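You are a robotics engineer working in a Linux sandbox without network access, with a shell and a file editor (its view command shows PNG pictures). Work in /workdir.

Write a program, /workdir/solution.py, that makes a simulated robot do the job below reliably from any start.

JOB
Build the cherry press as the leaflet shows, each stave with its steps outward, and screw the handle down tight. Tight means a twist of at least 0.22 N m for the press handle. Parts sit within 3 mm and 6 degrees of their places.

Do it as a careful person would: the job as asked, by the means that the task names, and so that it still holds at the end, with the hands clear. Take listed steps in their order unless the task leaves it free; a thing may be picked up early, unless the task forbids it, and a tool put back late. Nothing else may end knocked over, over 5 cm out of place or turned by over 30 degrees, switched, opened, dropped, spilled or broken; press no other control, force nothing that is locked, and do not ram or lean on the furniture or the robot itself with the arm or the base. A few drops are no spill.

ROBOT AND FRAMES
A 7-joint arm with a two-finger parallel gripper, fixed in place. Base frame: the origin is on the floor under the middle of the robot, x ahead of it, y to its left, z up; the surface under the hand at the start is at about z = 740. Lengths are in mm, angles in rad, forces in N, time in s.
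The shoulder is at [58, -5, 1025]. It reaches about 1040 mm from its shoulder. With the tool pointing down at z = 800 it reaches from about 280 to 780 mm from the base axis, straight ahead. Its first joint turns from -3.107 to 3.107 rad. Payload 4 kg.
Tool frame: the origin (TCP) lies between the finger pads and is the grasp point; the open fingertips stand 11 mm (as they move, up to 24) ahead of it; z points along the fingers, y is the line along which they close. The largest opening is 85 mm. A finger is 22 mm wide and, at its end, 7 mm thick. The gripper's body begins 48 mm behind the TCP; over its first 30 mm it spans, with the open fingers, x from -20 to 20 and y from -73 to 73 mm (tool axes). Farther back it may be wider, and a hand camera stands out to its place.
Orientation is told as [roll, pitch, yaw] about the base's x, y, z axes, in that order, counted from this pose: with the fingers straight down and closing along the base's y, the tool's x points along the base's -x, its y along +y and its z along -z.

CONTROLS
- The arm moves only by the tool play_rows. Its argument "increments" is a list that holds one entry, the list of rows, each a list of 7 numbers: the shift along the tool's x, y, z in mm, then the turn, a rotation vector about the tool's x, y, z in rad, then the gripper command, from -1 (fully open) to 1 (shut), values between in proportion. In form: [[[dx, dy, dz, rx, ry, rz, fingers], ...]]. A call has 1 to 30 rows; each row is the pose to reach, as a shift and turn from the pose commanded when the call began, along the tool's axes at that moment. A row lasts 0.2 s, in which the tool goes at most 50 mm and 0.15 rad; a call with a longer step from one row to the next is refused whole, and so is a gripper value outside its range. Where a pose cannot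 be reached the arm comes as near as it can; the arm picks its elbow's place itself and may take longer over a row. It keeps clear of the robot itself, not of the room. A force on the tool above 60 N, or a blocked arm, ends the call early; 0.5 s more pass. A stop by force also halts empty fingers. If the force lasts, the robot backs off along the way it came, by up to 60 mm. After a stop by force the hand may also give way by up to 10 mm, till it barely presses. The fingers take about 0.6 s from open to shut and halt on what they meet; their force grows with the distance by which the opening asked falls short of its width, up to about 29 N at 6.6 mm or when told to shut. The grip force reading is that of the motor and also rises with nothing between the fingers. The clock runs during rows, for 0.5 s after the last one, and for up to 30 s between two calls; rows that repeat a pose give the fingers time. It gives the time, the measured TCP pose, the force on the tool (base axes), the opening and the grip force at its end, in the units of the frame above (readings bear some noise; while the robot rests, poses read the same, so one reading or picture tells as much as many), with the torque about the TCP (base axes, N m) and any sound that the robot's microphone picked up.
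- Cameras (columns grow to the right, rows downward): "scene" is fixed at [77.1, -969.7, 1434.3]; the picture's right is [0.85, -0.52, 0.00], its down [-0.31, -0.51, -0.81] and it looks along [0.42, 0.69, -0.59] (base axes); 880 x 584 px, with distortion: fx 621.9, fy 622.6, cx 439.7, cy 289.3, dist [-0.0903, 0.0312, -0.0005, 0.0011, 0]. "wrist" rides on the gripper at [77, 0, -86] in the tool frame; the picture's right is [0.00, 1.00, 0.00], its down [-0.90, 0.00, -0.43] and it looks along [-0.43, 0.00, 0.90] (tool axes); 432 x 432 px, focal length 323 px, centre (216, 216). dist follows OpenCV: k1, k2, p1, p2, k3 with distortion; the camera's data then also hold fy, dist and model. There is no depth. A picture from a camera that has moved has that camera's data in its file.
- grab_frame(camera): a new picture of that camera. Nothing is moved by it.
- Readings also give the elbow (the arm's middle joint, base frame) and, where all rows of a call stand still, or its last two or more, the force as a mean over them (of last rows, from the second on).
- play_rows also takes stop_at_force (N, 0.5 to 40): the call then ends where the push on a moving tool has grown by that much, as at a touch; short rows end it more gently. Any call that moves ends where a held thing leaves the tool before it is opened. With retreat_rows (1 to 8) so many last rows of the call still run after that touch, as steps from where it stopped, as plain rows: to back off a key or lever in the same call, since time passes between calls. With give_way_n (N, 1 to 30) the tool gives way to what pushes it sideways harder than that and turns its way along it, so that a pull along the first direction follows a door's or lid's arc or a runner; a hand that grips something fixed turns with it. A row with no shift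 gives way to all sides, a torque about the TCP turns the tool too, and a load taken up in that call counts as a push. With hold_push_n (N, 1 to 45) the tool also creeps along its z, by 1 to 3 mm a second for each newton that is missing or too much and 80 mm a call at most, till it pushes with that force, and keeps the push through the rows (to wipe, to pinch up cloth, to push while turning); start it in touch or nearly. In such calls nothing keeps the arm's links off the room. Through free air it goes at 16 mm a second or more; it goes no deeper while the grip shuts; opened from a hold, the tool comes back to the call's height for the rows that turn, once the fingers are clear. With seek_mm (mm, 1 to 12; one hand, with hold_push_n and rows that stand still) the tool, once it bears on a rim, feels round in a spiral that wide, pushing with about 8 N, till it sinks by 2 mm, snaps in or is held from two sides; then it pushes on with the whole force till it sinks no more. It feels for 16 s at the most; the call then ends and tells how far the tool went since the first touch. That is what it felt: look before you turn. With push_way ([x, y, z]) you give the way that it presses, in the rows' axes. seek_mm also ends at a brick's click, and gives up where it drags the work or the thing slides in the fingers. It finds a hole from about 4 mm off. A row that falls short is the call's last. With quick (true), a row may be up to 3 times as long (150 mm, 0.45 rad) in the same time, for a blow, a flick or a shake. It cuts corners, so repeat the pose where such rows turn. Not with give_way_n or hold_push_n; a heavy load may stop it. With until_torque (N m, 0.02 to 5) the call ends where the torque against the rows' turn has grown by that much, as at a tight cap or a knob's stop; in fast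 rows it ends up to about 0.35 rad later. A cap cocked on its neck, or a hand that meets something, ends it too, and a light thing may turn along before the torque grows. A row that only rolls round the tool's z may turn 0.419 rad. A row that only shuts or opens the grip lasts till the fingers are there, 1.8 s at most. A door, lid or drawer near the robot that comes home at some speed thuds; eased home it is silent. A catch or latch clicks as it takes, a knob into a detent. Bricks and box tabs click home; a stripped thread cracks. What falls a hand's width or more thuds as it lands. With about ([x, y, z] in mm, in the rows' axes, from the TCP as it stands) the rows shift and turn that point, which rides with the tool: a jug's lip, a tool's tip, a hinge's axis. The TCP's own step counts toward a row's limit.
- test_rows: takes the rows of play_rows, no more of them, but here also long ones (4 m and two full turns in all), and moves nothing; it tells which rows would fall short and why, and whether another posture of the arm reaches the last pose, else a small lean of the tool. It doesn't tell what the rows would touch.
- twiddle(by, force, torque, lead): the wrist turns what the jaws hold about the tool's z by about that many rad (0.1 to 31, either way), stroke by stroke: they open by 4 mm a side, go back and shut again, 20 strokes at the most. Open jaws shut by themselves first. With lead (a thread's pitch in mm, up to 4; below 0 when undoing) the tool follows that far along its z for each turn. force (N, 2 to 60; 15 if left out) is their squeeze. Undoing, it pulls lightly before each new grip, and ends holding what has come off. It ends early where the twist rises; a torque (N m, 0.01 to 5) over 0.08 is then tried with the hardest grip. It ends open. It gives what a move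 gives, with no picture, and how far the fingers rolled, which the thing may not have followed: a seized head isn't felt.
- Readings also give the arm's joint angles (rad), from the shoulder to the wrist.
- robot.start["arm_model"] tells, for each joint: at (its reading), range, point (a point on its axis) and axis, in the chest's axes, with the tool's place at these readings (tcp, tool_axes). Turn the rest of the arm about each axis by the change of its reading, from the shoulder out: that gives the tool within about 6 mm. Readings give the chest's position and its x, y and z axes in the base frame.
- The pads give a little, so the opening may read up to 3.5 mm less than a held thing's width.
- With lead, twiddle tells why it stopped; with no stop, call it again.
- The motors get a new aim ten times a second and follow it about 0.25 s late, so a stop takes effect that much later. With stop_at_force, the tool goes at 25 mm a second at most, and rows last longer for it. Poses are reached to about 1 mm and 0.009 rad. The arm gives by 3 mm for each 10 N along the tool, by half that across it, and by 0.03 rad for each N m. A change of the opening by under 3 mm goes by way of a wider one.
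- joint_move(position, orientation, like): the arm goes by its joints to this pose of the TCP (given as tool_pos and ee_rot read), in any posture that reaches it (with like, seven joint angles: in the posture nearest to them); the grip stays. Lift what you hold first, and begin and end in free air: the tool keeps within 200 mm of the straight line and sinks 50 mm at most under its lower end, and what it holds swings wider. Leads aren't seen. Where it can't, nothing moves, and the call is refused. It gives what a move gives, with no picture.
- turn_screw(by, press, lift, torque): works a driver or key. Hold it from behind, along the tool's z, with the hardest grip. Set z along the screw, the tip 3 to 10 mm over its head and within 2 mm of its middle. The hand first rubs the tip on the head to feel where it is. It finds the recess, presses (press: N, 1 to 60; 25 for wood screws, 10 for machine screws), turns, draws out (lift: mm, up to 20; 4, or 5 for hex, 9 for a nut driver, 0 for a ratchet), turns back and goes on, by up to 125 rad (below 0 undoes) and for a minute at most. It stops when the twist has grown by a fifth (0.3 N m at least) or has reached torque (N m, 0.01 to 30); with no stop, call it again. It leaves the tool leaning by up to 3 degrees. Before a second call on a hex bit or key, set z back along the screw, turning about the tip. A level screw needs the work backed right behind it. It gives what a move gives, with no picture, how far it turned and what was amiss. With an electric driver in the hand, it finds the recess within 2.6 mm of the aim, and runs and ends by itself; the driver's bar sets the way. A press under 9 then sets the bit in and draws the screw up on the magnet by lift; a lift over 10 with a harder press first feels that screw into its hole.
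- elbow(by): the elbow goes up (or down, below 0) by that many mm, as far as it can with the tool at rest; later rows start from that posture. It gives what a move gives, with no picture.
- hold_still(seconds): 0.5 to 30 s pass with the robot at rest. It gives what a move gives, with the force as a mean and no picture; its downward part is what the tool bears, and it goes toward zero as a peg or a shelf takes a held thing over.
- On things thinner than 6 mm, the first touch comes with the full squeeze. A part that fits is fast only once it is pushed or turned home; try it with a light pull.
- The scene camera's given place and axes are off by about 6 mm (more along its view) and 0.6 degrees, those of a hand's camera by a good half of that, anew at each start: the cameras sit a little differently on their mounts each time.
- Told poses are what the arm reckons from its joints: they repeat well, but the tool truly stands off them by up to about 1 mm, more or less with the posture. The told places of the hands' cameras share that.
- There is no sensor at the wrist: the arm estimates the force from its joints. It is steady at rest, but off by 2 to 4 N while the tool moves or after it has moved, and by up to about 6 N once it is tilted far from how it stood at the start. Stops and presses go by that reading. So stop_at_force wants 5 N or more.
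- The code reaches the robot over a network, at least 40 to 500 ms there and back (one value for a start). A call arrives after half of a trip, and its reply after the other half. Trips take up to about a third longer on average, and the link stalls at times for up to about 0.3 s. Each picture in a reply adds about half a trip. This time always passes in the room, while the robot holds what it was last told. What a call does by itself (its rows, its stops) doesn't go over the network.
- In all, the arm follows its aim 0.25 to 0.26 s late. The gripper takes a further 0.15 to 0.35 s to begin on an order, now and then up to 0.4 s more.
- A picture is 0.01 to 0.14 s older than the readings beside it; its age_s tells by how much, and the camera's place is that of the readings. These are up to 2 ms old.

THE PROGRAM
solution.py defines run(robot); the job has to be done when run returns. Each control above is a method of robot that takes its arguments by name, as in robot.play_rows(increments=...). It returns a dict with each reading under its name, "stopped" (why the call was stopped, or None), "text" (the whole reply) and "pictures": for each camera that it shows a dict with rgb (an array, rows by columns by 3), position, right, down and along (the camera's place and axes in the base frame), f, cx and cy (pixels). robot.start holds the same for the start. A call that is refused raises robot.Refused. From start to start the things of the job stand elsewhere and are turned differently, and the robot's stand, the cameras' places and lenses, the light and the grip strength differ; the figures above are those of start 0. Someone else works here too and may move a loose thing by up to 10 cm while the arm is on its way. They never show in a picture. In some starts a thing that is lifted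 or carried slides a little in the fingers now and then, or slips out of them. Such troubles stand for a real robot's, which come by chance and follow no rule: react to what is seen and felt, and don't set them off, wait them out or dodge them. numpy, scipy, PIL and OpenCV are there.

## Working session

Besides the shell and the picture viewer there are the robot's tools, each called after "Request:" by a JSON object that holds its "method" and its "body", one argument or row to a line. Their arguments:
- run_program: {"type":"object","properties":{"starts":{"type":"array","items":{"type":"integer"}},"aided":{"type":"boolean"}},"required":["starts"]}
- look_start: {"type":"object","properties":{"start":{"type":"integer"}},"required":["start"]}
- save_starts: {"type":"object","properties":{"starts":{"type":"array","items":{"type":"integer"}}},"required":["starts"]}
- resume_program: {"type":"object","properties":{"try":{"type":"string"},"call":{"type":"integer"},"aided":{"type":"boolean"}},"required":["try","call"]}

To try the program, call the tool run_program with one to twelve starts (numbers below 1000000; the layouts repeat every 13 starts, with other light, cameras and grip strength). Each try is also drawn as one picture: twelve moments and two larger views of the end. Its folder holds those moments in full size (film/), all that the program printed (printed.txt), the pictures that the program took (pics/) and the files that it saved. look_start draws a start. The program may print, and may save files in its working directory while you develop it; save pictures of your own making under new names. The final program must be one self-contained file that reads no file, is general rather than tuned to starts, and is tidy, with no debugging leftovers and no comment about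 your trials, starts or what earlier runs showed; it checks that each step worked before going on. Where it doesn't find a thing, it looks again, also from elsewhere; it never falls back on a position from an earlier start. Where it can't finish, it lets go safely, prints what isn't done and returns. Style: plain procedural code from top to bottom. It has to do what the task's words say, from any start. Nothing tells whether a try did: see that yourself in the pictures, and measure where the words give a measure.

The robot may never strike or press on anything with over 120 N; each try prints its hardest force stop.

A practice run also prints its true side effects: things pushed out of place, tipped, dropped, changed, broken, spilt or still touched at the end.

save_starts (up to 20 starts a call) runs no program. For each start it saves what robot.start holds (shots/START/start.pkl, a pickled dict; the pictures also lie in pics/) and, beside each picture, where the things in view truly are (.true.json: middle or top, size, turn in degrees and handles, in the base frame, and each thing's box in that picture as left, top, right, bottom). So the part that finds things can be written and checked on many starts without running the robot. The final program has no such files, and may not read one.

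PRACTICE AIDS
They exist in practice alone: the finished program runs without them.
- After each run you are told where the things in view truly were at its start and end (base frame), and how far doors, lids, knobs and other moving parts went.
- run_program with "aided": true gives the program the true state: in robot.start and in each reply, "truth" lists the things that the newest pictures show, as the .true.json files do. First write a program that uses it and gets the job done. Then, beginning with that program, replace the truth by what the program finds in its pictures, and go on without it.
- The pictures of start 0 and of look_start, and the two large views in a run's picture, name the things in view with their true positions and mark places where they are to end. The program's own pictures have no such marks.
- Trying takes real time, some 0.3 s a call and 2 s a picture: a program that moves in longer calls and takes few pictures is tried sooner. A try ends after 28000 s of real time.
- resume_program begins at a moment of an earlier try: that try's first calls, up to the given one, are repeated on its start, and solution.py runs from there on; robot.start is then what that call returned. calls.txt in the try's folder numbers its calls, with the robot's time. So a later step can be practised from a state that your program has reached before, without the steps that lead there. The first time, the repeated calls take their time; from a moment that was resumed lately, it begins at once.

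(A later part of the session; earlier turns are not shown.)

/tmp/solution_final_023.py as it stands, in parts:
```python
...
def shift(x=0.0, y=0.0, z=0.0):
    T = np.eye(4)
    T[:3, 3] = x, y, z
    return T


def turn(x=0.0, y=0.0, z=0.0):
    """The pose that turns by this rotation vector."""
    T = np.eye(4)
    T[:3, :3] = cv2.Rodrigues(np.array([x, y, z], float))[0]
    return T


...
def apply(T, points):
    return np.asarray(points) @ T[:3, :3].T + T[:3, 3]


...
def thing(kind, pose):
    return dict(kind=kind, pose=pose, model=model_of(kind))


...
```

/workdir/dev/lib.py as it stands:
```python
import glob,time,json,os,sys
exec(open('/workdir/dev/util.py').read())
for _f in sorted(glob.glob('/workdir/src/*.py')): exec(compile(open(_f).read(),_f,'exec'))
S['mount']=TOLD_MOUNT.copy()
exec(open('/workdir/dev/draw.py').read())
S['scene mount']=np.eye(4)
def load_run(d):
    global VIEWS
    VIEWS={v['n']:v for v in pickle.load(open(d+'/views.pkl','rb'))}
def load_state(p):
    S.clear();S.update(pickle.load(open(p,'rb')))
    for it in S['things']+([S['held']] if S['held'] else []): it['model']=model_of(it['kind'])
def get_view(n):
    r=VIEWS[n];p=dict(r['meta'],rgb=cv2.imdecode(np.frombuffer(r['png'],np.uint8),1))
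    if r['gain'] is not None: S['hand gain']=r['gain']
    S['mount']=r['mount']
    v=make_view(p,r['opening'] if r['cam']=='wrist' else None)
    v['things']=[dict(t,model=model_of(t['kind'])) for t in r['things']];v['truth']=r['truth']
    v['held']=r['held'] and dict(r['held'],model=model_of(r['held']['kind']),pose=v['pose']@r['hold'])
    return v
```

View /workdir/runs/023_start159/film.png

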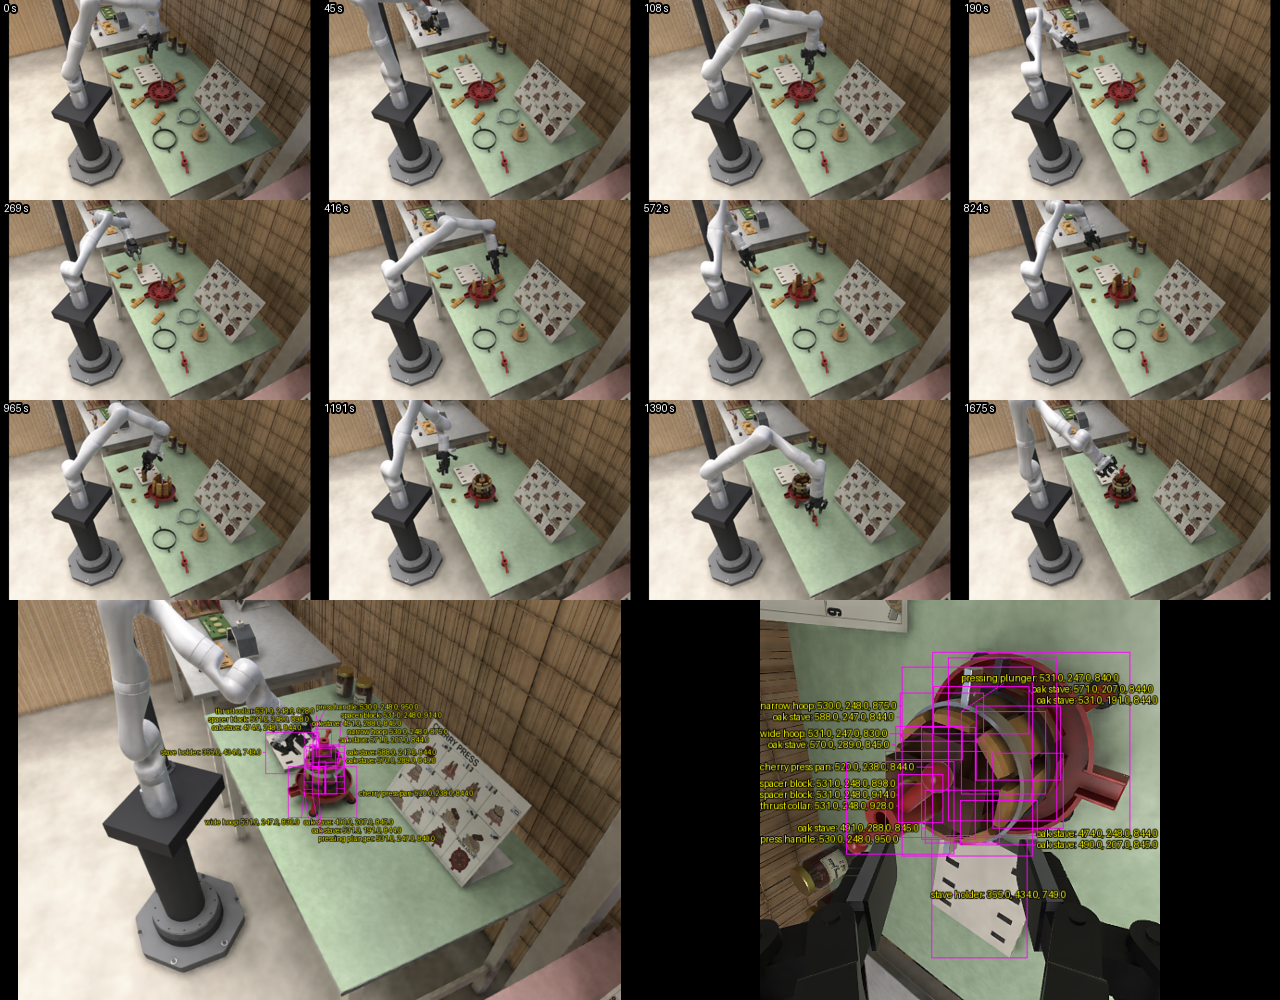

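View /workdir/runs/023_start163/film.png

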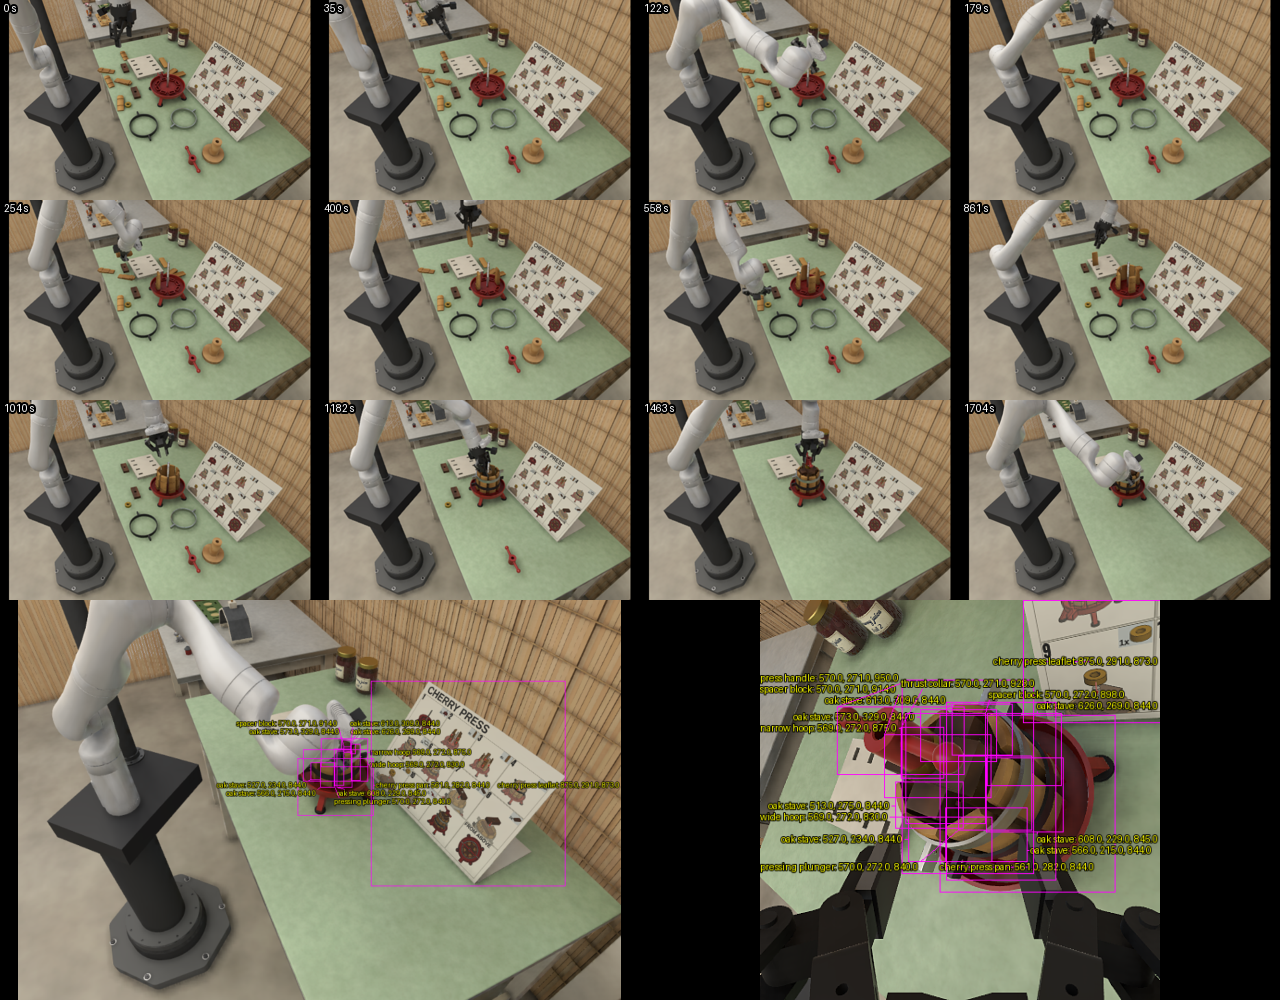

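```bash
cd /workdir && cat runs/023_start159/pics/950_wrist.json; python3 - <<'E'
import json,glob,numpy as np,cv2
import importlib.util
sp=importlib.util.spec_from_file_location('s','/tmp/solution_final_023.py');s=importlib.util.module_from_spec(sp);sp.loader.exec_module(s)
rows=[]
for st,axis,yaw in((159,(530.6,247.8),0),(163,(570,271.6),42)):
    fs=sorted(glob.glob(f'runs/023_start{st}/pics/*_wrist.png'),key=lambda f:int(f.split('/')[-1].split('_')[0]))[-4:-1]
    T=s.shift(*axis,740)@s.turn(z=yaw*s.DEG)@s.shift(0,s.BASKET,s.STAVE_FOOT)
    it=s.thing('stave',T);P=s.apply(T,it['model']['hull']);P=P[P[:,2]>P[:,2].max()-2]
    row=[]
    for f in fs:
        c=json.load(open(f[:-3]+'json'));im=cv2.resize(cv2.imread(f),None,fx=1.25,fy=1.25)
        d=P.mean(0)-c['position'];u=np.array([d@c['right'],d@c['down']])/(d@c['along'])*c['f']+(c['cx'],c['cy'])
        cv2.circle(im,tuple(int(x*1.25) for x in u),6,(255,255,0),1);row.append(im)
    rows.append(np.hstack(row))
cv2.imwrite('v/eighth.png',np.vstack(rows))
E
```

```text
{"position": [531.6, 81.0, 1076.3], "right": [-0.4987, -0.6664, -0.5543], "down": [-0.8638, 0.3284, 0.3824], "along": [-0.0727, 0.6694, -0.7393], "f": 322.7, "cx": 216.0, "cy": 216.0, "age_s": 0.04}
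```

View /workdir/v/eighth.png

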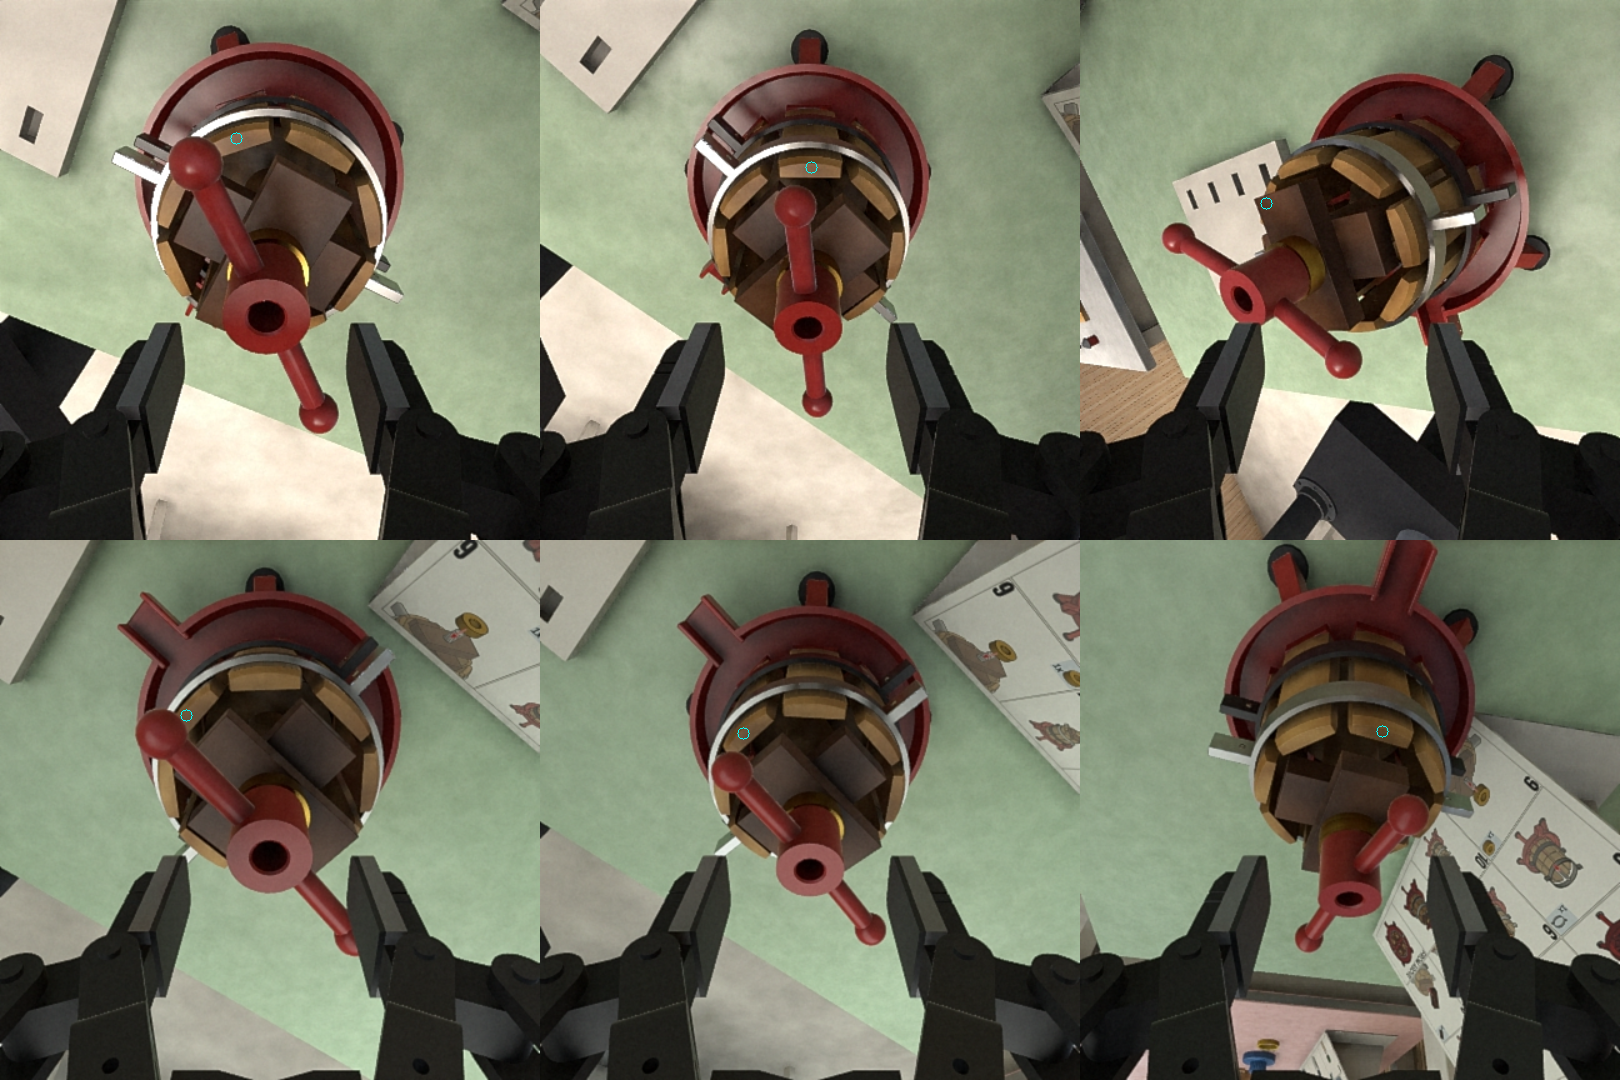

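Request:
{"method": "run_program", "body": {
  "starts": [168,169,170,171,172,173,174,175,176,177,178,179]
}}

```text
start 168: the program ran to its end; ended at 2081 s after 989 calls; force stops 0; side effects: none; picture: runs/024_start168/film.png
truly, at the start (base frame, mm): cherry press pan middle [549.0, 393.0, 844.0], turned -49.0 degrees; oak stave middle [341.0, 797.0, 749.0], turned 150.0 degrees; oak stave middle [229.0, 392.0, 749.0], turned -117.0 degrees; oak stave middle [419.0, 471.0, 749.0], turned 135.0 degrees; oak stave middle [169.0, 700.0, 756.0], turned -64.0 degrees; oak stave middle [517.0, 701.0, 749.0], turned 117.0 degrees; oak stave middle [128.0, 644.0, 749.0], turned 152.0 degrees; oak stave middle [154.0, 461.0, 749.0], turned -40.0 degrees; oak stave middle [448.0, 227.0, 749.0], turned 111.0 degrees; wide hoop middle [582.0, 126.0, 748.0], turned -49.0 degrees; narrow hoop middle [731.0, 233.0, 748.0], turned 138.0 degrees; pressing plunger middle [915.0, 93.0, 790.0], turned 158.0 degrees; spacer block middle [307.0, 393.0, 748.0], turned -52.0 degrees; spacer block middle [140.0, 521.0, 748.0], turned 68.0 degrees; thrust collar middle [348.0, 278.0, 746.0], turned 72.0 degrees; press handle middle [780.0, -17.0, 756.0], turned -152.0 degrees
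truly, at the end (base frame, mm): cherry press pan middle [549.0, 393.0, 844.0], turned -49.0 degrees; oak stave middle [556.0, 345.0, 844.0], turned 176.0 degrees; oak stave middle [603.0, 439.0, 845.0], turned -49.0 degrees; oak stave middle [503.0, 405.0, 844.0], turned 86.0 degrees; oak stave middle [517.0, 364.0, 845.0], turned 131.0 degrees; oak stave middle [523.0, 445.0, 844.0], turned 41.0 degrees; oak stave middle [563.0, 458.0, 844.0], turned -4.0 degrees; oak stave middle [598.0, 359.0, 844.0], turned -138.0 degrees; oak stave middle [617.0, 399.0, 844.0], turned -94.0 degrees; wide hoop middle [560.0, 402.0, 830.0], turned -49.0 degrees; narrow hoop middle [560.0, 402.0, 875.0], turned 131.0 degrees; pressing plunger middle [561.0, 402.0, 840.0], turned -160.0 degrees; spacer block middle [561.0, 402.0, 898.0], turned -49.0 degrees; spacer block middle [560.0, 402.0, 914.0], turned 41.0 degrees; thrust collar middle [561.0, 402.0, 928.0], turned 60.0 degrees; press handle middle [560.0, 402.0, 950.0], turned -116.0 degrees
The stave slipped out of the fingers.
The handle slipped out of the fingers.
The press is built and its handle is tight.

start 169: the program ran to its end; ended at 1757 s after 889 calls; force stops 0; side effects: none; picture: runs/024_start169/film.png
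truly, at the start (base frame, mm): cherry press pan middle [592.0, -177.0, 844.0], turned 87.0 degrees; oak stave middle [455.0, 108.0, 747.0], turned 154.0 degrees; oak stave middle [771.0, -98.0, 749.0], turned 105.0 degrees; oak stave middle [783.0, 82.0, 749.0], turned 43.0 degrees; oak stave middle [485.0, 33.0, 749.0], turned 13.0 degrees; oak stave middle [466.0, 166.0, 763.0], turned -16.0 degrees; oak stave middle [665.0, 247.0, 749.0], turned -113.0 degrees; oak stave middle [830.0, 86.0, 757.0], turned -59.0 degrees; oak stave middle [423.0, -117.0, 749.0], turned -93.0 degrees; wide hoop middle [433.0, -476.0, 748.0], turned 70.0 degrees; narrow hoop middle [645.0, -380.0, 748.0], turned -90.0 degrees; pressing plunger middle [724.0, -582.0, 790.0], turned -76.0 degrees; spacer block middle [387.0, 131.0, 748.0], turned 178.0 degrees; spacer block middle [492.0, 317.0, 748.0], turned -156.0 degrees; thrust collar middle [411.0, -260.0, 746.0], turned -64.0 degrees; press handle middle [553.0, -671.0, 756.0], turned 128.0 degrees
truly, at the end (base frame, mm): cherry press pan middle [592.0, -177.0, 844.0], turned 87.0 degrees; oak stave middle [621.0, -138.0, 844.0], turned -48.0 degrees; oak stave middle [576.0, -233.0, 844.0], turned 177.0 degrees; oak stave middle [616.0, -219.0, 844.0], turned -138.0 degrees; oak stave middle [536.0, -214.0, 844.0], turned 132.0 degrees; oak stave middle [522.0, -174.0, 845.0], turned 87.0 degrees; oak stave middle [541.0, -133.0, 844.0], turned 42.0 degrees; oak stave middle [636.0, -179.0, 845.0], turned -94.0 degrees; oak stave middle [582.0, -120.0, 844.0], turned -3.0 degrees; wide hoop middle [579.0, -176.0, 830.0], turned 87.0 degrees; narrow hoop middle [579.0, -176.0, 875.0], turned -93.0 degrees; pressing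 plunger middle [579.0, -175.0, 840.0], turned -113.0 degrees; spacer block middle [579.0, -175.0, 898.0], turned 87.0 degrees; spacer block middle [579.0, -176.0, 914.0], turned 177.0 degrees; thrust collar middle [579.0, -176.0, 928.0], turned -57.0 degrees; press handle middle [578.0, -176.0, 950.0], turned 79.0 degrees
The press is built and its handle is tight.

start 170: the program ran to its end; ended at 1879 s after 926 calls; force stops 0; side effects: none; picture: runs/024_start170/film.png
truly, at the start (base frame, mm): cherry press pan middle [689.0, 55.0, 844.0], turned -89.0 degrees; oak stave middle [908.0, 347.0, 749.0], turned -24.0 degrees; oak stave middle [581.0, 319.0, 759.0], turned 160.0 degrees; oak stave middle [685.0, 459.0, 749.0], turned -104.0 degrees; oak stave middle [717.0, 190.0, 749.0], turned -92.0 degrees; oak stave middle [738.0, 495.0, 749.0], turned -109.0 degrees; oak stave middle [578.0, 260.0, 749.0], turned -13.0 degrees; oak stave middle [468.0, 262.0, 749.0], turned -165.0 degrees; oak stave middle [649.0, 223.0, 767.0], turned 171.0 degrees; wide hoop middle [568.0, -169.0, 748.0], turned 2.0 degrees; narrow hoop middle [765.0, -152.0, 748.0], turned -96.0 degrees; pressing plunger middle [701.0, -338.0, 790.0], turned 111.0 degrees; spacer block middle [512.0, 143.0, 748.0], turned -152.0 degrees; spacer block middle [549.0, 445.0, 748.0], turned 69.0 degrees; thrust collar middle [501.0, -38.0, 746.0], turned -72.0 degrees; press handle middle [574.0, -483.0, 756.0], turned -29.0 degrees
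truly, at the end (base frame, mm): cherry press pan middle [689.0, 55.0, 844.0], turned -89.0 degrees; oak stave middle [662.0, 94.0, 844.0], turned 46.0 degrees; oak stave middle [701.0, 112.0, 844.0], turned 1.0 degrees; oak stave middle [663.0, 14.0, 844.0], turned 136.0 degrees; oak stave middle [742.0, 97.0, 844.0], turned -44.0 degrees; oak stave middle [743.0, 16.0, 844.0], turned -134.0 degrees; oak stave middle [704.0, -1.0, 844.0], turned -178.0 degrees; oak stave middle [760.0, 57.0, 845.0], turned -88.0 degrees; oak stave middle [645.0, 54.0, 845.0], turned 91.0 degrees; wide hoop middle [702.0, 56.0, 830.0], turned 91.0 degrees; narrow hoop middle [702.0, 55.0, 875.0], turned -89.0 degrees; pressing plunger middle [703.0, 55.0, 840.0], turned 142.0 degrees; spacer block middle [703.0, 56.0, 914.0], turned -179.0 degrees; spacer block middle [702.0, 56.0, 898.0], turned 91.0 degrees; thrust collar middle [703.0, 56.0, 928.0], turned -49.0 degrees; press handle middle [703.0, 56.0, 950.0], turned 28.0 degrees
The press is built and its handle is tight.

start 171: the program ran to its end; ended at 1796 s after 947 calls; force stops 0; side effects: none; picture: runs/024_start171/film.png
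truly, at the start (base frame, mm): cherry press pan middle [466.0, 366.0, 844.0], turned -41.0 degrees; oak stave middle [44.0, 483.0, 749.0], turned -71.0 degrees; oak stave middle [578.0, 523.0, 749.0], turned 79.0 degrees; oak stave middle [314.0, 794.0, 749.0], turned 102.0 degrees; oak stave middle [472.0, 591.0, 749.0], turned -30.0 degrees; oak stave middle [121.0, 497.0, 760.0], turned -36.0 degrees; oak stave middle [59.0, 677.0, 749.0], turned 36.0 degrees; oak stave middle [176.0, 349.0, 749.0], turned -70.0 degrees; oak stave middle [472.0, 512.0, 749.0], turned 77.0 degrees; wide hoop middle [542.0, 127.0, 748.0], turned -30.0 degrees; narrow hoop middle [657.0, 264.0, 748.0], turned -46.0 degrees; pressing plunger middle [848.0, 186.0, 790.0], turned -123.0 degrees; spacer block middle [234.0, 447.0, 748.0], turned -38.0 degrees; spacer block middle [125.0, 449.0, 748.0], turned 146.0 degrees; thrust collar middle [326.0, 261.0, 746.0], turned -29.0 degrees; press handle middle [733.0, -17.0, 756.0], turned 97.0 degrees
truly, at the end (base frame, mm): cherry press pan middle [465.0, 366.0, 844.0], turned -41.0 degrees; oak stave middle [512.0, 419.0, 845.0], turned -41.0 degrees; oak stave middle [418.0, 372.0, 844.0], turned 94.0 degrees; oak stave middle [472.0, 433.0, 844.0], turned 3.0 degrees; oak stave middle [478.0, 319.0, 844.0], turned -176.0 degrees; oak stave middle [437.0, 333.0, 845.0], turned 139.0 degrees; oak stave middle [431.0, 414.0, 844.0], turned 49.0 degrees; oak stave middle [517.0, 338.0, 844.0], turned -131.0 degrees; oak stave middle [531.0, 380.0, 844.0], turned -86.0 degrees; wide hoop middle [474.0, 376.0, 830.0], turned -41.0 degrees; narrow hoop middle [475.0, 376.0, 875.0], turned -41.0 degrees; pressing plunger middle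 [475.0, 377.0, 840.0], turned -69.0 degrees; spacer block middle [475.0, 376.0, 898.0], turned -41.0 degrees; spacer block middle [474.0, 377.0, 914.0], turned 49.0 degrees; thrust collar middle [475.0, 376.0, 928.0], turned -44.0 degrees; press handle middle [475.0, 376.0, 950.0], turned 103.0 degrees
The stave slipped out of the fingers.
The stave slipped out of the fingers.
The press is built and its handle is tight.

start 172: the program ran to its end; ended at 1942 s after 866 calls; force stops 0; side effects: none; picture: runs/024_start172/film.png
truly, at the start (base frame, mm): cherry press pan middle [520.0, 238.0, 844.0], turned -45.0 degrees; oak stave middle [126.0, 344.0, 749.0], turned -108.0 degrees; oak stave middle [618.0, 371.0, 749.0], turned -25.0 degrees; oak stave middle [226.0, 603.0, 749.0], turned -148.0 degrees; oak stave middle [584.0, 484.0, 755.0], turned -147.0 degrees; oak stave middle [283.0, 617.0, 757.0], turned 77.0 degrees; oak stave middle [405.0, 139.0, 749.0], turned -20.0 degrees; oak stave middle [578.0, 444.0, 749.0], turned 150.0 degrees; oak stave middle [576.0, 60.0, 749.0], turned -16.0 degrees; wide hoop middle [663.0, -76.0, 748.0], turned 127.0 degrees; narrow hoop middle [745.0, 135.0, 748.0], turned -126.0 degrees; pressing plunger middle [847.0, 19.0, 790.0], turned 86.0 degrees; spacer block middle [260.0, 259.0, 748.0], turned 11.0 degrees; spacer block middle [144.0, 430.0, 748.0], turned 60.0 degrees; thrust collar middle [370.0, 145.0, 746.0], turned 118.0 degrees; press handle middle [812.0, -188.0, 756.0], turned 120.0 degrees
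truly, at the end (base frame, mm): cherry press pan middle [520.0, 238.0, 844.0], turned -45.0 degrees; oak stave middle [490.0, 288.0, 844.0], turned 46.0 degrees; oak stave middle [474.0, 248.0, 844.0], turned 90.0 degrees; oak stave middle [571.0, 208.0, 844.0], turned -135.0 degrees; oak stave middle [571.0, 289.0, 845.0], turned -45.0 degrees; oak stave middle [587.0, 248.0, 844.0], turned -90.0 degrees; oak stave middle [531.0, 191.0, 844.0], turned -180.0 degrees; oak stave middle [491.0, 208.0, 845.0], turned 135.0 degrees; wide hoop middle [530.0, 248.0, 830.0], turned 135.0 degrees; narrow hoop middle [531.0, 248.0, 875.0], turned -45.0 degrees; pressing plunger middle [531.0, 248.0, 840.0], turned 136.0 degrees; spacer block middle [531.0, 248.0, 898.0], turned -45.0 degrees; spacer block middle [531.0, 248.0, 914.0], turned 45.0 degrees; thrust collar middle [531.0, 249.0, 928.0], turned 123.0 degrees; press handle middle [530.0, 248.0, 950.0], turned 97.0 degrees; stave holder middle [356.0, 434.0, 749.0], turned -47.0 degrees
The press is built and its handle is tight.

start 173: the program ran to its end; ended at 1450 s after 854 calls; force stops 0; side effects: none; picture: runs/024_start173/film.png
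truly, at the start (base frame, mm): cherry press pan middle [492.0, -40.0, 844.0], turned -90.0 degrees; oak stave middle [616.0, 411.0, 749.0], turned 91.0 degrees; oak stave middle [401.0, 40.0, 749.0], turned -4.0 degrees; oak stave middle [750.0, 157.0, 749.0], turned 5.0 degrees; oak stave middle [668.0, 262.0, 757.0], turned -42.0 degrees; oak stave middle [537.0, 342.0, 759.0], turned 165.0 degrees; oak stave middle [699.0, 183.0, 747.0], turned -169.0 degrees; oak stave middle [323.0, 225.0, 749.0], turned -93.0 degrees; oak stave middle [711.0, -36.0, 749.0], turned -44.0 degrees; wide hoop middle [368.0, -309.0, 748.0], turned -6.0 degrees; narrow hoop middle [569.0, -323.0, 748.0], turned -80.0 degrees; pressing plunger middle [556.0, -559.0, 790.0], turned 53.0 degrees; spacer block middle [321.0, 53.0, 748.0], turned -164.0 degrees; spacer block middle [329.0, 308.0, 748.0], turned 65.0 degrees; thrust collar middle [298.0, -73.0, 746.0], turned 80.0 degrees; press handle middle [412.0, -573.0, 756.0], turned -136.0 degrees
truly, at the end (base frame, mm): cherry press pan middle [492.0, -40.0, 844.0], turned -90.0 degrees; oak stave middle [465.0, 1.0, 844.0], turned 45.0 degrees; oak stave middle [546.0, 1.0, 844.0], turned -45.0 degrees; oak stave middle [547.0, -80.0, 844.0], turned -134.0 degrees; oak stave middle [563.0, -39.0, 845.0], turned -90.0 degrees; oak stave middle [506.0, -97.0, 844.0], turned -180.0 degrees; oak stave middle [466.0, -81.0, 844.0], turned 135.0 degrees; oak stave middle [506.0, 18.0, 844.0], turned 0.0 degrees; oak stave middle [449.0, -40.0, 845.0], turned 90.0 degrees; wide hoop middle [505.0, -39.0, 830.0], turned 90.0 degrees; narrow hoop middle [506.0, -39.0, 875.0], turned -90.0 degrees; pressing plunger middle [506.0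, -40.0, 840.0], turned 148.0 degrees; spacer block middle [506.0, -39.0, 898.0], turned -90.0 degrees; spacer block middle [507.0, -40.0, 914.0], turned 0.0 degrees; thrust collar middle [506.0, -40.0, 928.0], turned 49.0 degrees; press handle middle [506.0, -40.0, 950.0], turned -124.0 degrees
The press is built and its handle is tight.

start 174: the program ran to its end; ended at 1582 s after 859 calls; force stops 0; side effects: none; picture: runs/024_start174/film.png
truly, at the start (base frame, mm): cherry press pan middle [381.0, -388.0, 844.0], turned -135.0 degrees; oak stave middle [370.0, -271.0, 749.0], turned -58.0 degrees; oak stave middle [644.0, -350.0, 758.0], turned -149.0 degrees; oak stave middle [503.0, -302.0, 761.0], turned 138.0 degrees; oak stave middle [742.0, -330.0, 749.0], turned -80.0 degrees; oak stave middle [411.0, -83.0, 749.0], turned 107.0 degrees; oak stave middle [757.0, -218.0, 749.0], turned 111.0 degrees; oak stave middle [575.0, -450.0, 749.0], turned -114.0 degrees; oak stave middle [258.0, -281.0, 749.0], turned 118.0 degrees; wide hoop middle [145.0, -446.0, 748.0], turned -25.0 degrees; narrow hoop middle [272.0, -589.0, 748.0], turned -137.0 degrees; pressing plunger middle [124.0, -766.0, 790.0], turned -71.0 degrees; spacer block middle [436.0, -153.0, 748.0], turned -132.0 degrees; spacer block middle [581.0, -24.0, 748.0], turned 22.0 degrees; thrust collar middle [368.0, -195.0, 746.0], turned -53.0 degrees; press handle middle [-4.0, -577.0, 756.0], turned 39.0 degrees
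truly, at the end (base frame, mm): cherry press pan middle [381.0, -388.0, 844.0], turned -135.0 degrees; oak stave middle [391.0, -342.0, 844.0], turned 0.0 degrees; oak stave middle [431.0, -440.0, 845.0], turned -136.0 degrees; oak stave middle [351.0, -359.0, 845.0], turned 45.0 degrees; oak stave middle [391.0, -456.0, 844.0], turned 180.0 degrees; oak stave middle [334.0, -399.0, 844.0], turned 89.0 degrees; oak stave middle [431.0, -359.0, 845.0], turned -45.0 degrees; oak stave middle [350.0, -439.0, 844.0], turned 134.0 degrees; wide hoop middle [392.0, -399.0, 830.0], turned 45.0 degrees; narrow hoop middle [391.0, -400.0, 875.0], turned -135.0 degrees; pressing plunger middle [391.0, -399.0, 840.0], turned 3.0 degrees; spacer block middle [391.0, -399.0, 898.0], turned -136.0 degrees; spacer block middle [391.0, -400.0, 914.0], turned -45.0 degrees; thrust collar middle [391.0, -398.0, 928.0], turned -63.0 degrees; press handle middle [391.0, -398.0, 950.0], turned 38.0 degrees; stave holder middle [594.0, -212.0, 749.0], turned -135.0 degrees
The stave slipped out of the fingers.
The press is built and its handle is tight.

start 175: the program ran to its end; ended at 1984 s after 918 calls; force stops 0; side effects: none; picture: runs/024_start175/film.png
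truly, at the start (base frame, mm): cherry press pan middle [450.0, 379.0, 844.0], turned -45.0 degrees; oak stave middle [437.0, 545.0, 749.0], turned -32.0 degrees; oak stave middle [311.0, 782.0, 749.0], turned 110.0 degrees; oak stave middle [130.0, 711.0, 749.0], turned -43.0 degrees; oak stave middle [325.0, 451.0, 749.0], turned -45.0 degrees; oak stave middle [605.0, 569.0, 749.0], turned 13.0 degrees; oak stave middle [201.0, 401.0, 749.0], turned -92.0 degrees; oak stave middle [206.0, 478.0, 749.0], turned -157.0 degrees; oak stave middle [601.0, 441.0, 752.0], turned -42.0 degrees; wide hoop middle [505.0, 176.0, 748.0], turned -138.0 degrees; narrow hoop middle [739.0, 244.0, 748.0], turned 140.0 degrees; pressing plunger middle [725.0, -78.0, 790.0], turned -123.0 degrees; spacer block middle [323.0, 292.0, 748.0], turned 145.0 degrees; spacer block middle [92.0, 550.0, 748.0], turned -149.0 degrees; thrust collar middle [100.0, 436.0, 746.0], turned 0.0 degrees; press handle middle [622.0, 40.0, 756.0], turned -121.0 degrees
truly, at the end (base frame, mm): cherry press pan middle [449.0, 379.0, 844.0], turned -45.0 degrees; oak stave middle [516.0, 390.0, 844.0], turned -90.0 degrees; oak stave middle [499.0, 430.0, 845.0], turned -45.0 degrees; oak stave middle [402.0, 389.0, 844.0], turned 90.0 degrees; oak stave middle [419.0, 430.0, 844.0], turned 45.0 degrees; oak stave middle [499.0, 349.0, 844.0], turned -135.0 degrees; oak stave middle [459.0, 447.0, 844.0], turned 0.0 degrees; oak stave middle [460.0, 332.0, 844.0], turned -179.0 degrees; oak stave middle [418.0, 349.0, 845.0], turned 135.0 degrees; wide hoop middle [459.0, 390.0, 830.0], turned -45.0 degrees; narrow hoop middle [459.0, 390.0, 875.0], turned 135.0 degrees; pressing plunger middle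 [459.0, 390.0, 840.0], turned -75.0 degrees; spacer block middle [459.0, 390.0, 898.0], turned 135.0 degrees; spacer block middle [459.0, 390.0, 914.0], turned -135.0 degrees; thrust collar middle [459.0, 390.0, 928.0], turned -43.0 degrees; press handle middle [459.0, 389.0, 950.0], turned -109.0 degrees
The press is built and its handle is tight.

start 176: the program ran to its end; ended at 2133 s after 1050 calls; force stops 0; side effects: none; picture: runs/024_start176/film.png
truly, at the start (base frame, mm): cherry press pan middle [561.0, 281.0, 844.0], turned -138.0 degrees; oak stave middle [366.0, 107.0, 749.0], turned 29.0 degrees; oak stave middle [530.0, 443.0, 747.0], turned 152.0 degrees; oak stave middle [297.0, 267.0, 749.0], turned -91.0 degrees; oak stave middle [146.0, 322.0, 749.0], turned 102.0 degrees; oak stave middle [451.0, 534.0, 747.0], turned -138.0 degrees; oak stave middle [169.0, 517.0, 749.0], turned 45.0 degrees; oak stave middle [575.0, 438.0, 747.0], turned -38.0 degrees; oak stave middle [217.0, 238.0, 749.0], turned 49.0 degrees; wide hoop middle [541.0, 13.0, 748.0], turned -45.0 degrees; narrow hoop middle [707.0, 123.0, 748.0], turned 62.0 degrees; pressing plunger middle [880.0, -20.0, 790.0], turned -166.0 degrees; spacer block middle [407.0, 206.0, 748.0], turned -49.0 degrees; spacer block middle [242.0, 390.0, 748.0], turned -48.0 degrees; thrust collar middle [410.0, 109.0, 746.0], turned 12.0 degrees; press handle middle [805.0, -85.0, 756.0], turned 130.0 degrees
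truly, at the end (base frame, mm): cherry press pan middle [561.0, 281.0, 844.0], turned -138.0 degrees; oak stave middle [612.0, 309.0, 844.0], turned -48.0 degrees; oak stave middle [627.0, 267.0, 844.0], turned -93.0 degrees; oak stave middle [609.0, 228.0, 845.0], turned -138.0 degrees; oak stave middle [532.0, 313.0, 845.0], turned 42.0 degrees; oak stave middle [513.0, 274.0, 844.0], turned 87.0 degrees; oak stave middle [573.0, 327.0, 844.0], turned -3.0 degrees; oak stave middle [567.0, 213.0, 844.0], turned 177.0 degrees; oak stave middle [528.0, 233.0, 844.0], turned 132.0 degrees; wide hoop middle [570.0, 271.0, 830.0], turned -138.0 degrees; narrow hoop middle [570.0, 271.0, 875.0], turned 42.0 degrees; pressing plunger middle [571.0, 271.0, 840.0], turned -94.0 degrees; spacer block middle [570.0, 271.0, 898.0], turned -138.0 degrees; spacer block middle [570.0, 272.0, 914.0], turned -49.0 degrees; thrust collar middle [570.0, 272.0, 928.0], turned 4.0 degrees; press handle middle [570.0, 271.0, 950.0], turned 124.0 degrees
The stave slipped out of the fingers.
The stave slipped out of the fingers.
The stave slipped out of the fingers.
The press is built and its handle is tight.

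start 177: the program ran to its end; ended at 1596 s after 910 calls; force stops 0; side effects: none; picture: runs/024_start177/film.png
truly, at the start (base frame, mm): cherry press pan middle [535.0, 380.0, 844.0], turned -34.0 degrees; oak stave middle [196.0, 370.0, 749.0], turned 104.0 degrees; oak stave middle [271.0, 286.0, 749.0], turned 66.0 degrees; oak stave middle [431.0, 250.0, 749.0], turned 97.0 degrees; oak stave middle [476.0, 200.0, 749.0], turned -65.0 degrees; oak stave middle [217.0, 487.0, 749.0], turned 49.0 degrees; oak stave middle [433.0, 709.0, 749.0], turned 169.0 degrees; oak stave middle [345.0, 256.0, 749.0], turned 150.0 degrees; oak stave middle [163.0, 627.0, 749.0], turned 95.0 degrees; wide hoop middle [781.0, -33.0, 748.0], turned 30.0 degrees; narrow hoop middle [725.0, 239.0, 748.0], turned -41.0 degrees; pressing plunger middle [962.0, 73.0, 790.0], turned 43.0 degrees; spacer block middle [318.0, 334.0, 748.0], turned 104.0 degrees; spacer block middle [135.0, 444.0, 748.0], turned 76.0 degrees; thrust collar middle [572.0, 121.0, 746.0], turned 32.0 degrees; press handle middle [546.0, 180.0, 756.0], turned 46.0 degrees
truly, at the end (base frame, mm): cherry press pan middle [535.0, 380.0, 844.0], turned -34.0 degrees; oak stave middle [576.0, 439.0, 845.0], turned -35.0 degrees; oak stave middle [591.0, 360.0, 844.0], turned -124.0 degrees; oak stave middle [511.0, 345.0, 845.0], turned 145.0 degrees; oak stave middle [554.0, 336.0, 844.0], turned -169.0 degrees; oak stave middle [487.0, 381.0, 844.0], turned 101.0 degrees; oak stave middle [599.0, 402.0, 844.0], turned -79.0 degrees; oak stave middle [533.0, 448.0, 844.0], turned 10.0 degrees; oak stave middle [496.0, 424.0, 844.0], turned 55.0 degrees; wide hoop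 middle [544.0, 393.0, 830.0], turned -34.0 degrees; narrow hoop middle [543.0, 392.0, 875.0], turned -35.0 degrees; pressing plunger middle [543.0, 392.0, 840.0], turned 136.0 degrees; spacer block middle [543.0, 393.0, 898.0], turned 146.0 degrees; spacer block middle [543.0, 393.0, 914.0], turned 56.0 degrees; thrust collar middle [543.0, 393.0, 928.0], turned 50.0 degrees; press handle middle [543.0, 392.0, 950.0], turned 80.0 degrees
The press is built and its handle is tight.

start 178: the program ran to its end; ended at 1783 s after 945 calls; force stops 0; side effects: none; picture: runs/024_start178/film.png
truly, at the start (base frame, mm): cherry press pan middle [379.0, 450.0, 844.0], turned -45.0 degrees; oak stave middle [-7.0, 567.0, 749.0], turned 27.0 degrees; oak stave middle [270.0, 509.0, 749.0], turned 128.0 degrees; oak stave middle [155.0, 556.0, 749.0], turned 61.0 degrees; oak stave middle [265.0, 817.0, 749.0], turned 3.0 degrees; oak stave middle [82.0, 452.0, 749.0], turned 10.0 degrees; oak stave middle [494.0, 617.0, 749.0], turned 31.0 degrees; oak stave middle [416.0, 762.0, 749.0], turned -109.0 degrees; oak stave middle [176.0, 491.0, 749.0], turned -131.0 degrees; wide hoop middle [434.0, 196.0, 748.0], turned 13.0 degrees; narrow hoop middle [592.0, 368.0, 748.0], turned 47.0 degrees; pressing plunger middle [734.0, 232.0, 790.0], turned -29.0 degrees; spacer block middle [266.0, 327.0, 748.0], turned 158.0 degrees; spacer block middle [17.0, 700.0, 748.0], turned 58.0 degrees; thrust collar middle [193.0, 396.0, 746.0], turned -113.0 degrees; press handle middle [666.0, 99.0, 756.0], turned -47.0 degrees
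truly, at the end (base frame, mm): cherry press pan middle [379.0, 450.0, 844.0], turned -45.0 degrees; oak stave middle [331.0, 460.0, 844.0], turned 90.0 degrees; oak stave middle [348.0, 500.0, 844.0], turned 45.0 degrees; oak stave middle [348.0, 419.0, 845.0], turned 135.0 degrees; oak stave middle [445.0, 459.0, 844.0], turned -90.0 degrees; oak stave middle [429.0, 419.0, 844.0], turned -135.0 degrees; oak stave middle [388.0, 402.0, 844.0], turned 180.0 degrees; oak stave middle [389.0, 516.0, 844.0], turned 0.0 degrees; oak stave middle [429.0, 499.0, 845.0], turned -45.0 degrees; wide hoop middle [389.0, 459.0, 830.0], turned -45.0 degrees; narrow hoop middle [389.0, 459.0, 875.0], turned 135.0 degrees; pressing plunger middle [389.0, 460.0, 840.0], turned 17.0 degrees; spacer block middle [389.0, 460.0, 898.0], turned 135.0 degrees; spacer block middle [388.0, 460.0, 914.0], turned 45.0 degrees; thrust collar middle [388.0, 460.0, 928.0], turned -119.0 degrees; press handle middle [389.0, 460.0, 950.0], turned -52.0 degrees
The press is built and its handle is tight.

start 179: the program ran to its end; ended at 4689 s after 2662 calls; force stops 0; side effects: none; picture: runs/024_start179/film.png
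truly, at the start (base frame, mm): cherry press pan middle [628.0, -110.0, 844.0], turned -49.0 degrees; oak stave middle [932.0, 115.0, 749.0], turned 36.0 degrees; oak stave middle [902.0, -88.0, 749.0], turned 125.0 degrees; oak stave middle [741.0, -224.0, 749.0], turned 133.0 degrees; oak stave middle [942.0, 197.0, 749.0], turned 25.0 degrees; oak stave middle [566.0, 181.0, 749.0], turned -139.0 degrees; oak stave middle [510.0, 130.0, 749.0], turned 15.0 degrees; oak stave middle [639.0, 136.0, 749.0], turned 135.0 degrees; oak stave middle [435.0, -8.0, 749.0], turned 81.0 degrees; wide hoop middle [316.0, -209.0, 748.0], turned 51.0 degrees; narrow hoop middle [503.0, -315.0, 748.0], turned -68.0 degrees; pressing plunger middle [412.0, -479.0, 790.0], turned 147.0 degrees; spacer block middle [589.0, 60.0, 748.0], turned 23.0 degrees; spacer block middle [703.0, 233.0, 748.0], turned 11.0 degrees; thrust collar middle [776.0, 277.0, 746.0], turned -145.0 degrees; press handle middle [158.0, -418.0, 756.0], turned -11.0 degrees
truly, at the end (base frame, mm): cherry press pan middle [628.0, -110.0, 844.0], turned -49.0 degrees; oak stave middle [636.0, -158.0, 844.0], turned 176.0 degrees; oak stave middle [596.0, -139.0, 845.0], turned 131.0 degrees; oak stave middle [696.0, -104.0, 844.0], turned -94.0 degrees; oak stave middle [677.0, -144.0, 844.0], turned -139.0 degrees; oak stave middle [682.0, -64.0, 845.0], turned -49.0 degrees; oak stave middle [601.0, -59.0, 845.0], turned 41.0 degrees; oak stave middle [582.0, -98.0, 844.0], turned 86.0 degrees; wide hoop middle [639.0, -102.0, 830.0], turned 131.0 degrees; narrow hoop middle [639.0, -102.0, 875.0], turned -49.0 degrees; pressing plunger middle [639.0, -102.0, 840.0], turned -177.0 degrees; spacer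 block middle [639.0, -101.0, 898.0], turned -49.0 degrees; spacer block middle [639.0, -102.0, 914.0], turned 41.0 degrees; thrust collar middle [639.0, -102.0, 928.0], turned 166.0 degrees; press handle middle [639.0, -101.0, 950.0], turned 37.0 degrees; cherry press leaflet middle [626.0, -514.0, 873.0], turned -134.0 degrees
The stave slipped out of the fingers.
The stave slipped out of the fingers.
The press is built and its handle is tight.
```

```bash
cd /workdir && python3 - <<'E'
import json,glob,numpy as np,cv2
import importlib.util
sp=importlib.util.spec_from_file_location('s','/tmp/solution_final_023.py');s=importlib.util.module_from_spec(sp);sp.loader.exec_module(s)
rows=[]
for st,axis,yaw in(('023_start161',(390.6,-398.4),-90),('024_start172',(530.6,248),0),('024_start174',(391,-399),-90),('024_start179',(639,-101.5),-4)):
    fs=sorted(glob.glob(f'runs/{st}/pics/*_wrist.png'),key=lambda f:int(f.split('/')[-1].split('_')[0]))[-4:-1]
    print(fs)
    T=s.shift(*axis,740)@s.turn(z=yaw*s.DEG)@s.shift(0,s.BASKET,s.STAVE_FOOT)
    it=s.thing('stave',T);P=s.apply(T,it['model']['hull']);P=P[P[:,2]>P[:,2].max()-2]
    row=[]
    for f in fs:
        c=json.load(open(f[:-3]+'json'));im=cv2.imread(f)
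        d=P.mean(0)-c['position'];u=np.array([d@c['right'],d@c['down']])/(d@c['along'])*c['f']+(c['cx'],c['cy'])
        cv2.circle(im,tuple(int(x) for x in u),5,(255,255,0),1);cv2.putText(im,st[-3:],(5,20),0,.6,(0,255,255),2);row.append(im[:330])
    rows.append(np.vstack(row))
cv2.imwrite('v/eighth2.png',np.hstack(rows))
E
ls runs/024_start179/pics | wc -l; ls runs/024_start179/film; cat dev/show.py
```

```text
['runs/023_start161/pics/879_wrist.png', 'runs/023_start161/pics/883_wrist.png', 'runs/023_start161/pics/886_wrist.png']
['runs/024_start172/pics/920_wrist.png', 'runs/024_start172/pics/923_wrist.png', 'runs/024_start172/pics/926_wrist.png']
['runs/024_start174/pics/908_wrist.png', 'runs/024_start174/pics/911_wrist.png', 'runs/024_start174/pics/915_wrist.png']
['runs/024_start179/pics/2733_wrist.png', 'runs/024_start179/pics/2736_wrist.png', 'runs/024_start179/pics/2738_wrist.png']
1480
00_0s.png
01_102s.png
02_218s.png
03_429s.png
04_818s.png
05_1125s.png
06_1704s.png
07_2333s.png
08_3023s.png
09_3528s.png
10_4104s.png
11_4689s.png
# show.py RUN n n n ... [-raw] [-s scale]
exec(open('/workdir/dev/lib.py').read())
a=sys.argv[1:];d=glob.glob('runs/'+a[0])[0];raw='-raw' in a;sc=float(a[a.index('-s')+1]) if '-s' in a else 1
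ns=[int(x) for x in a[1:a.index('-s') if '-s' in a else None] if x.isdigit()]
load_run(d);load_state(sorted(glob.glob(d+'/state_*'))[-1])
ims=[];ns=[min(VIEWS,key=lambda k:abs(k-n)) for n in ns]
for n in ns:
    v=get_view(n); its=v['things']+([v['held']] if v['held'] else [])
    ims.append(draw(v,[] if raw else its,crop=False,sc=sc))
mont(ims,min(len(ims),3 if len(ims) in(5,6,9) else 4),'v/a.png',labels=ns)
```

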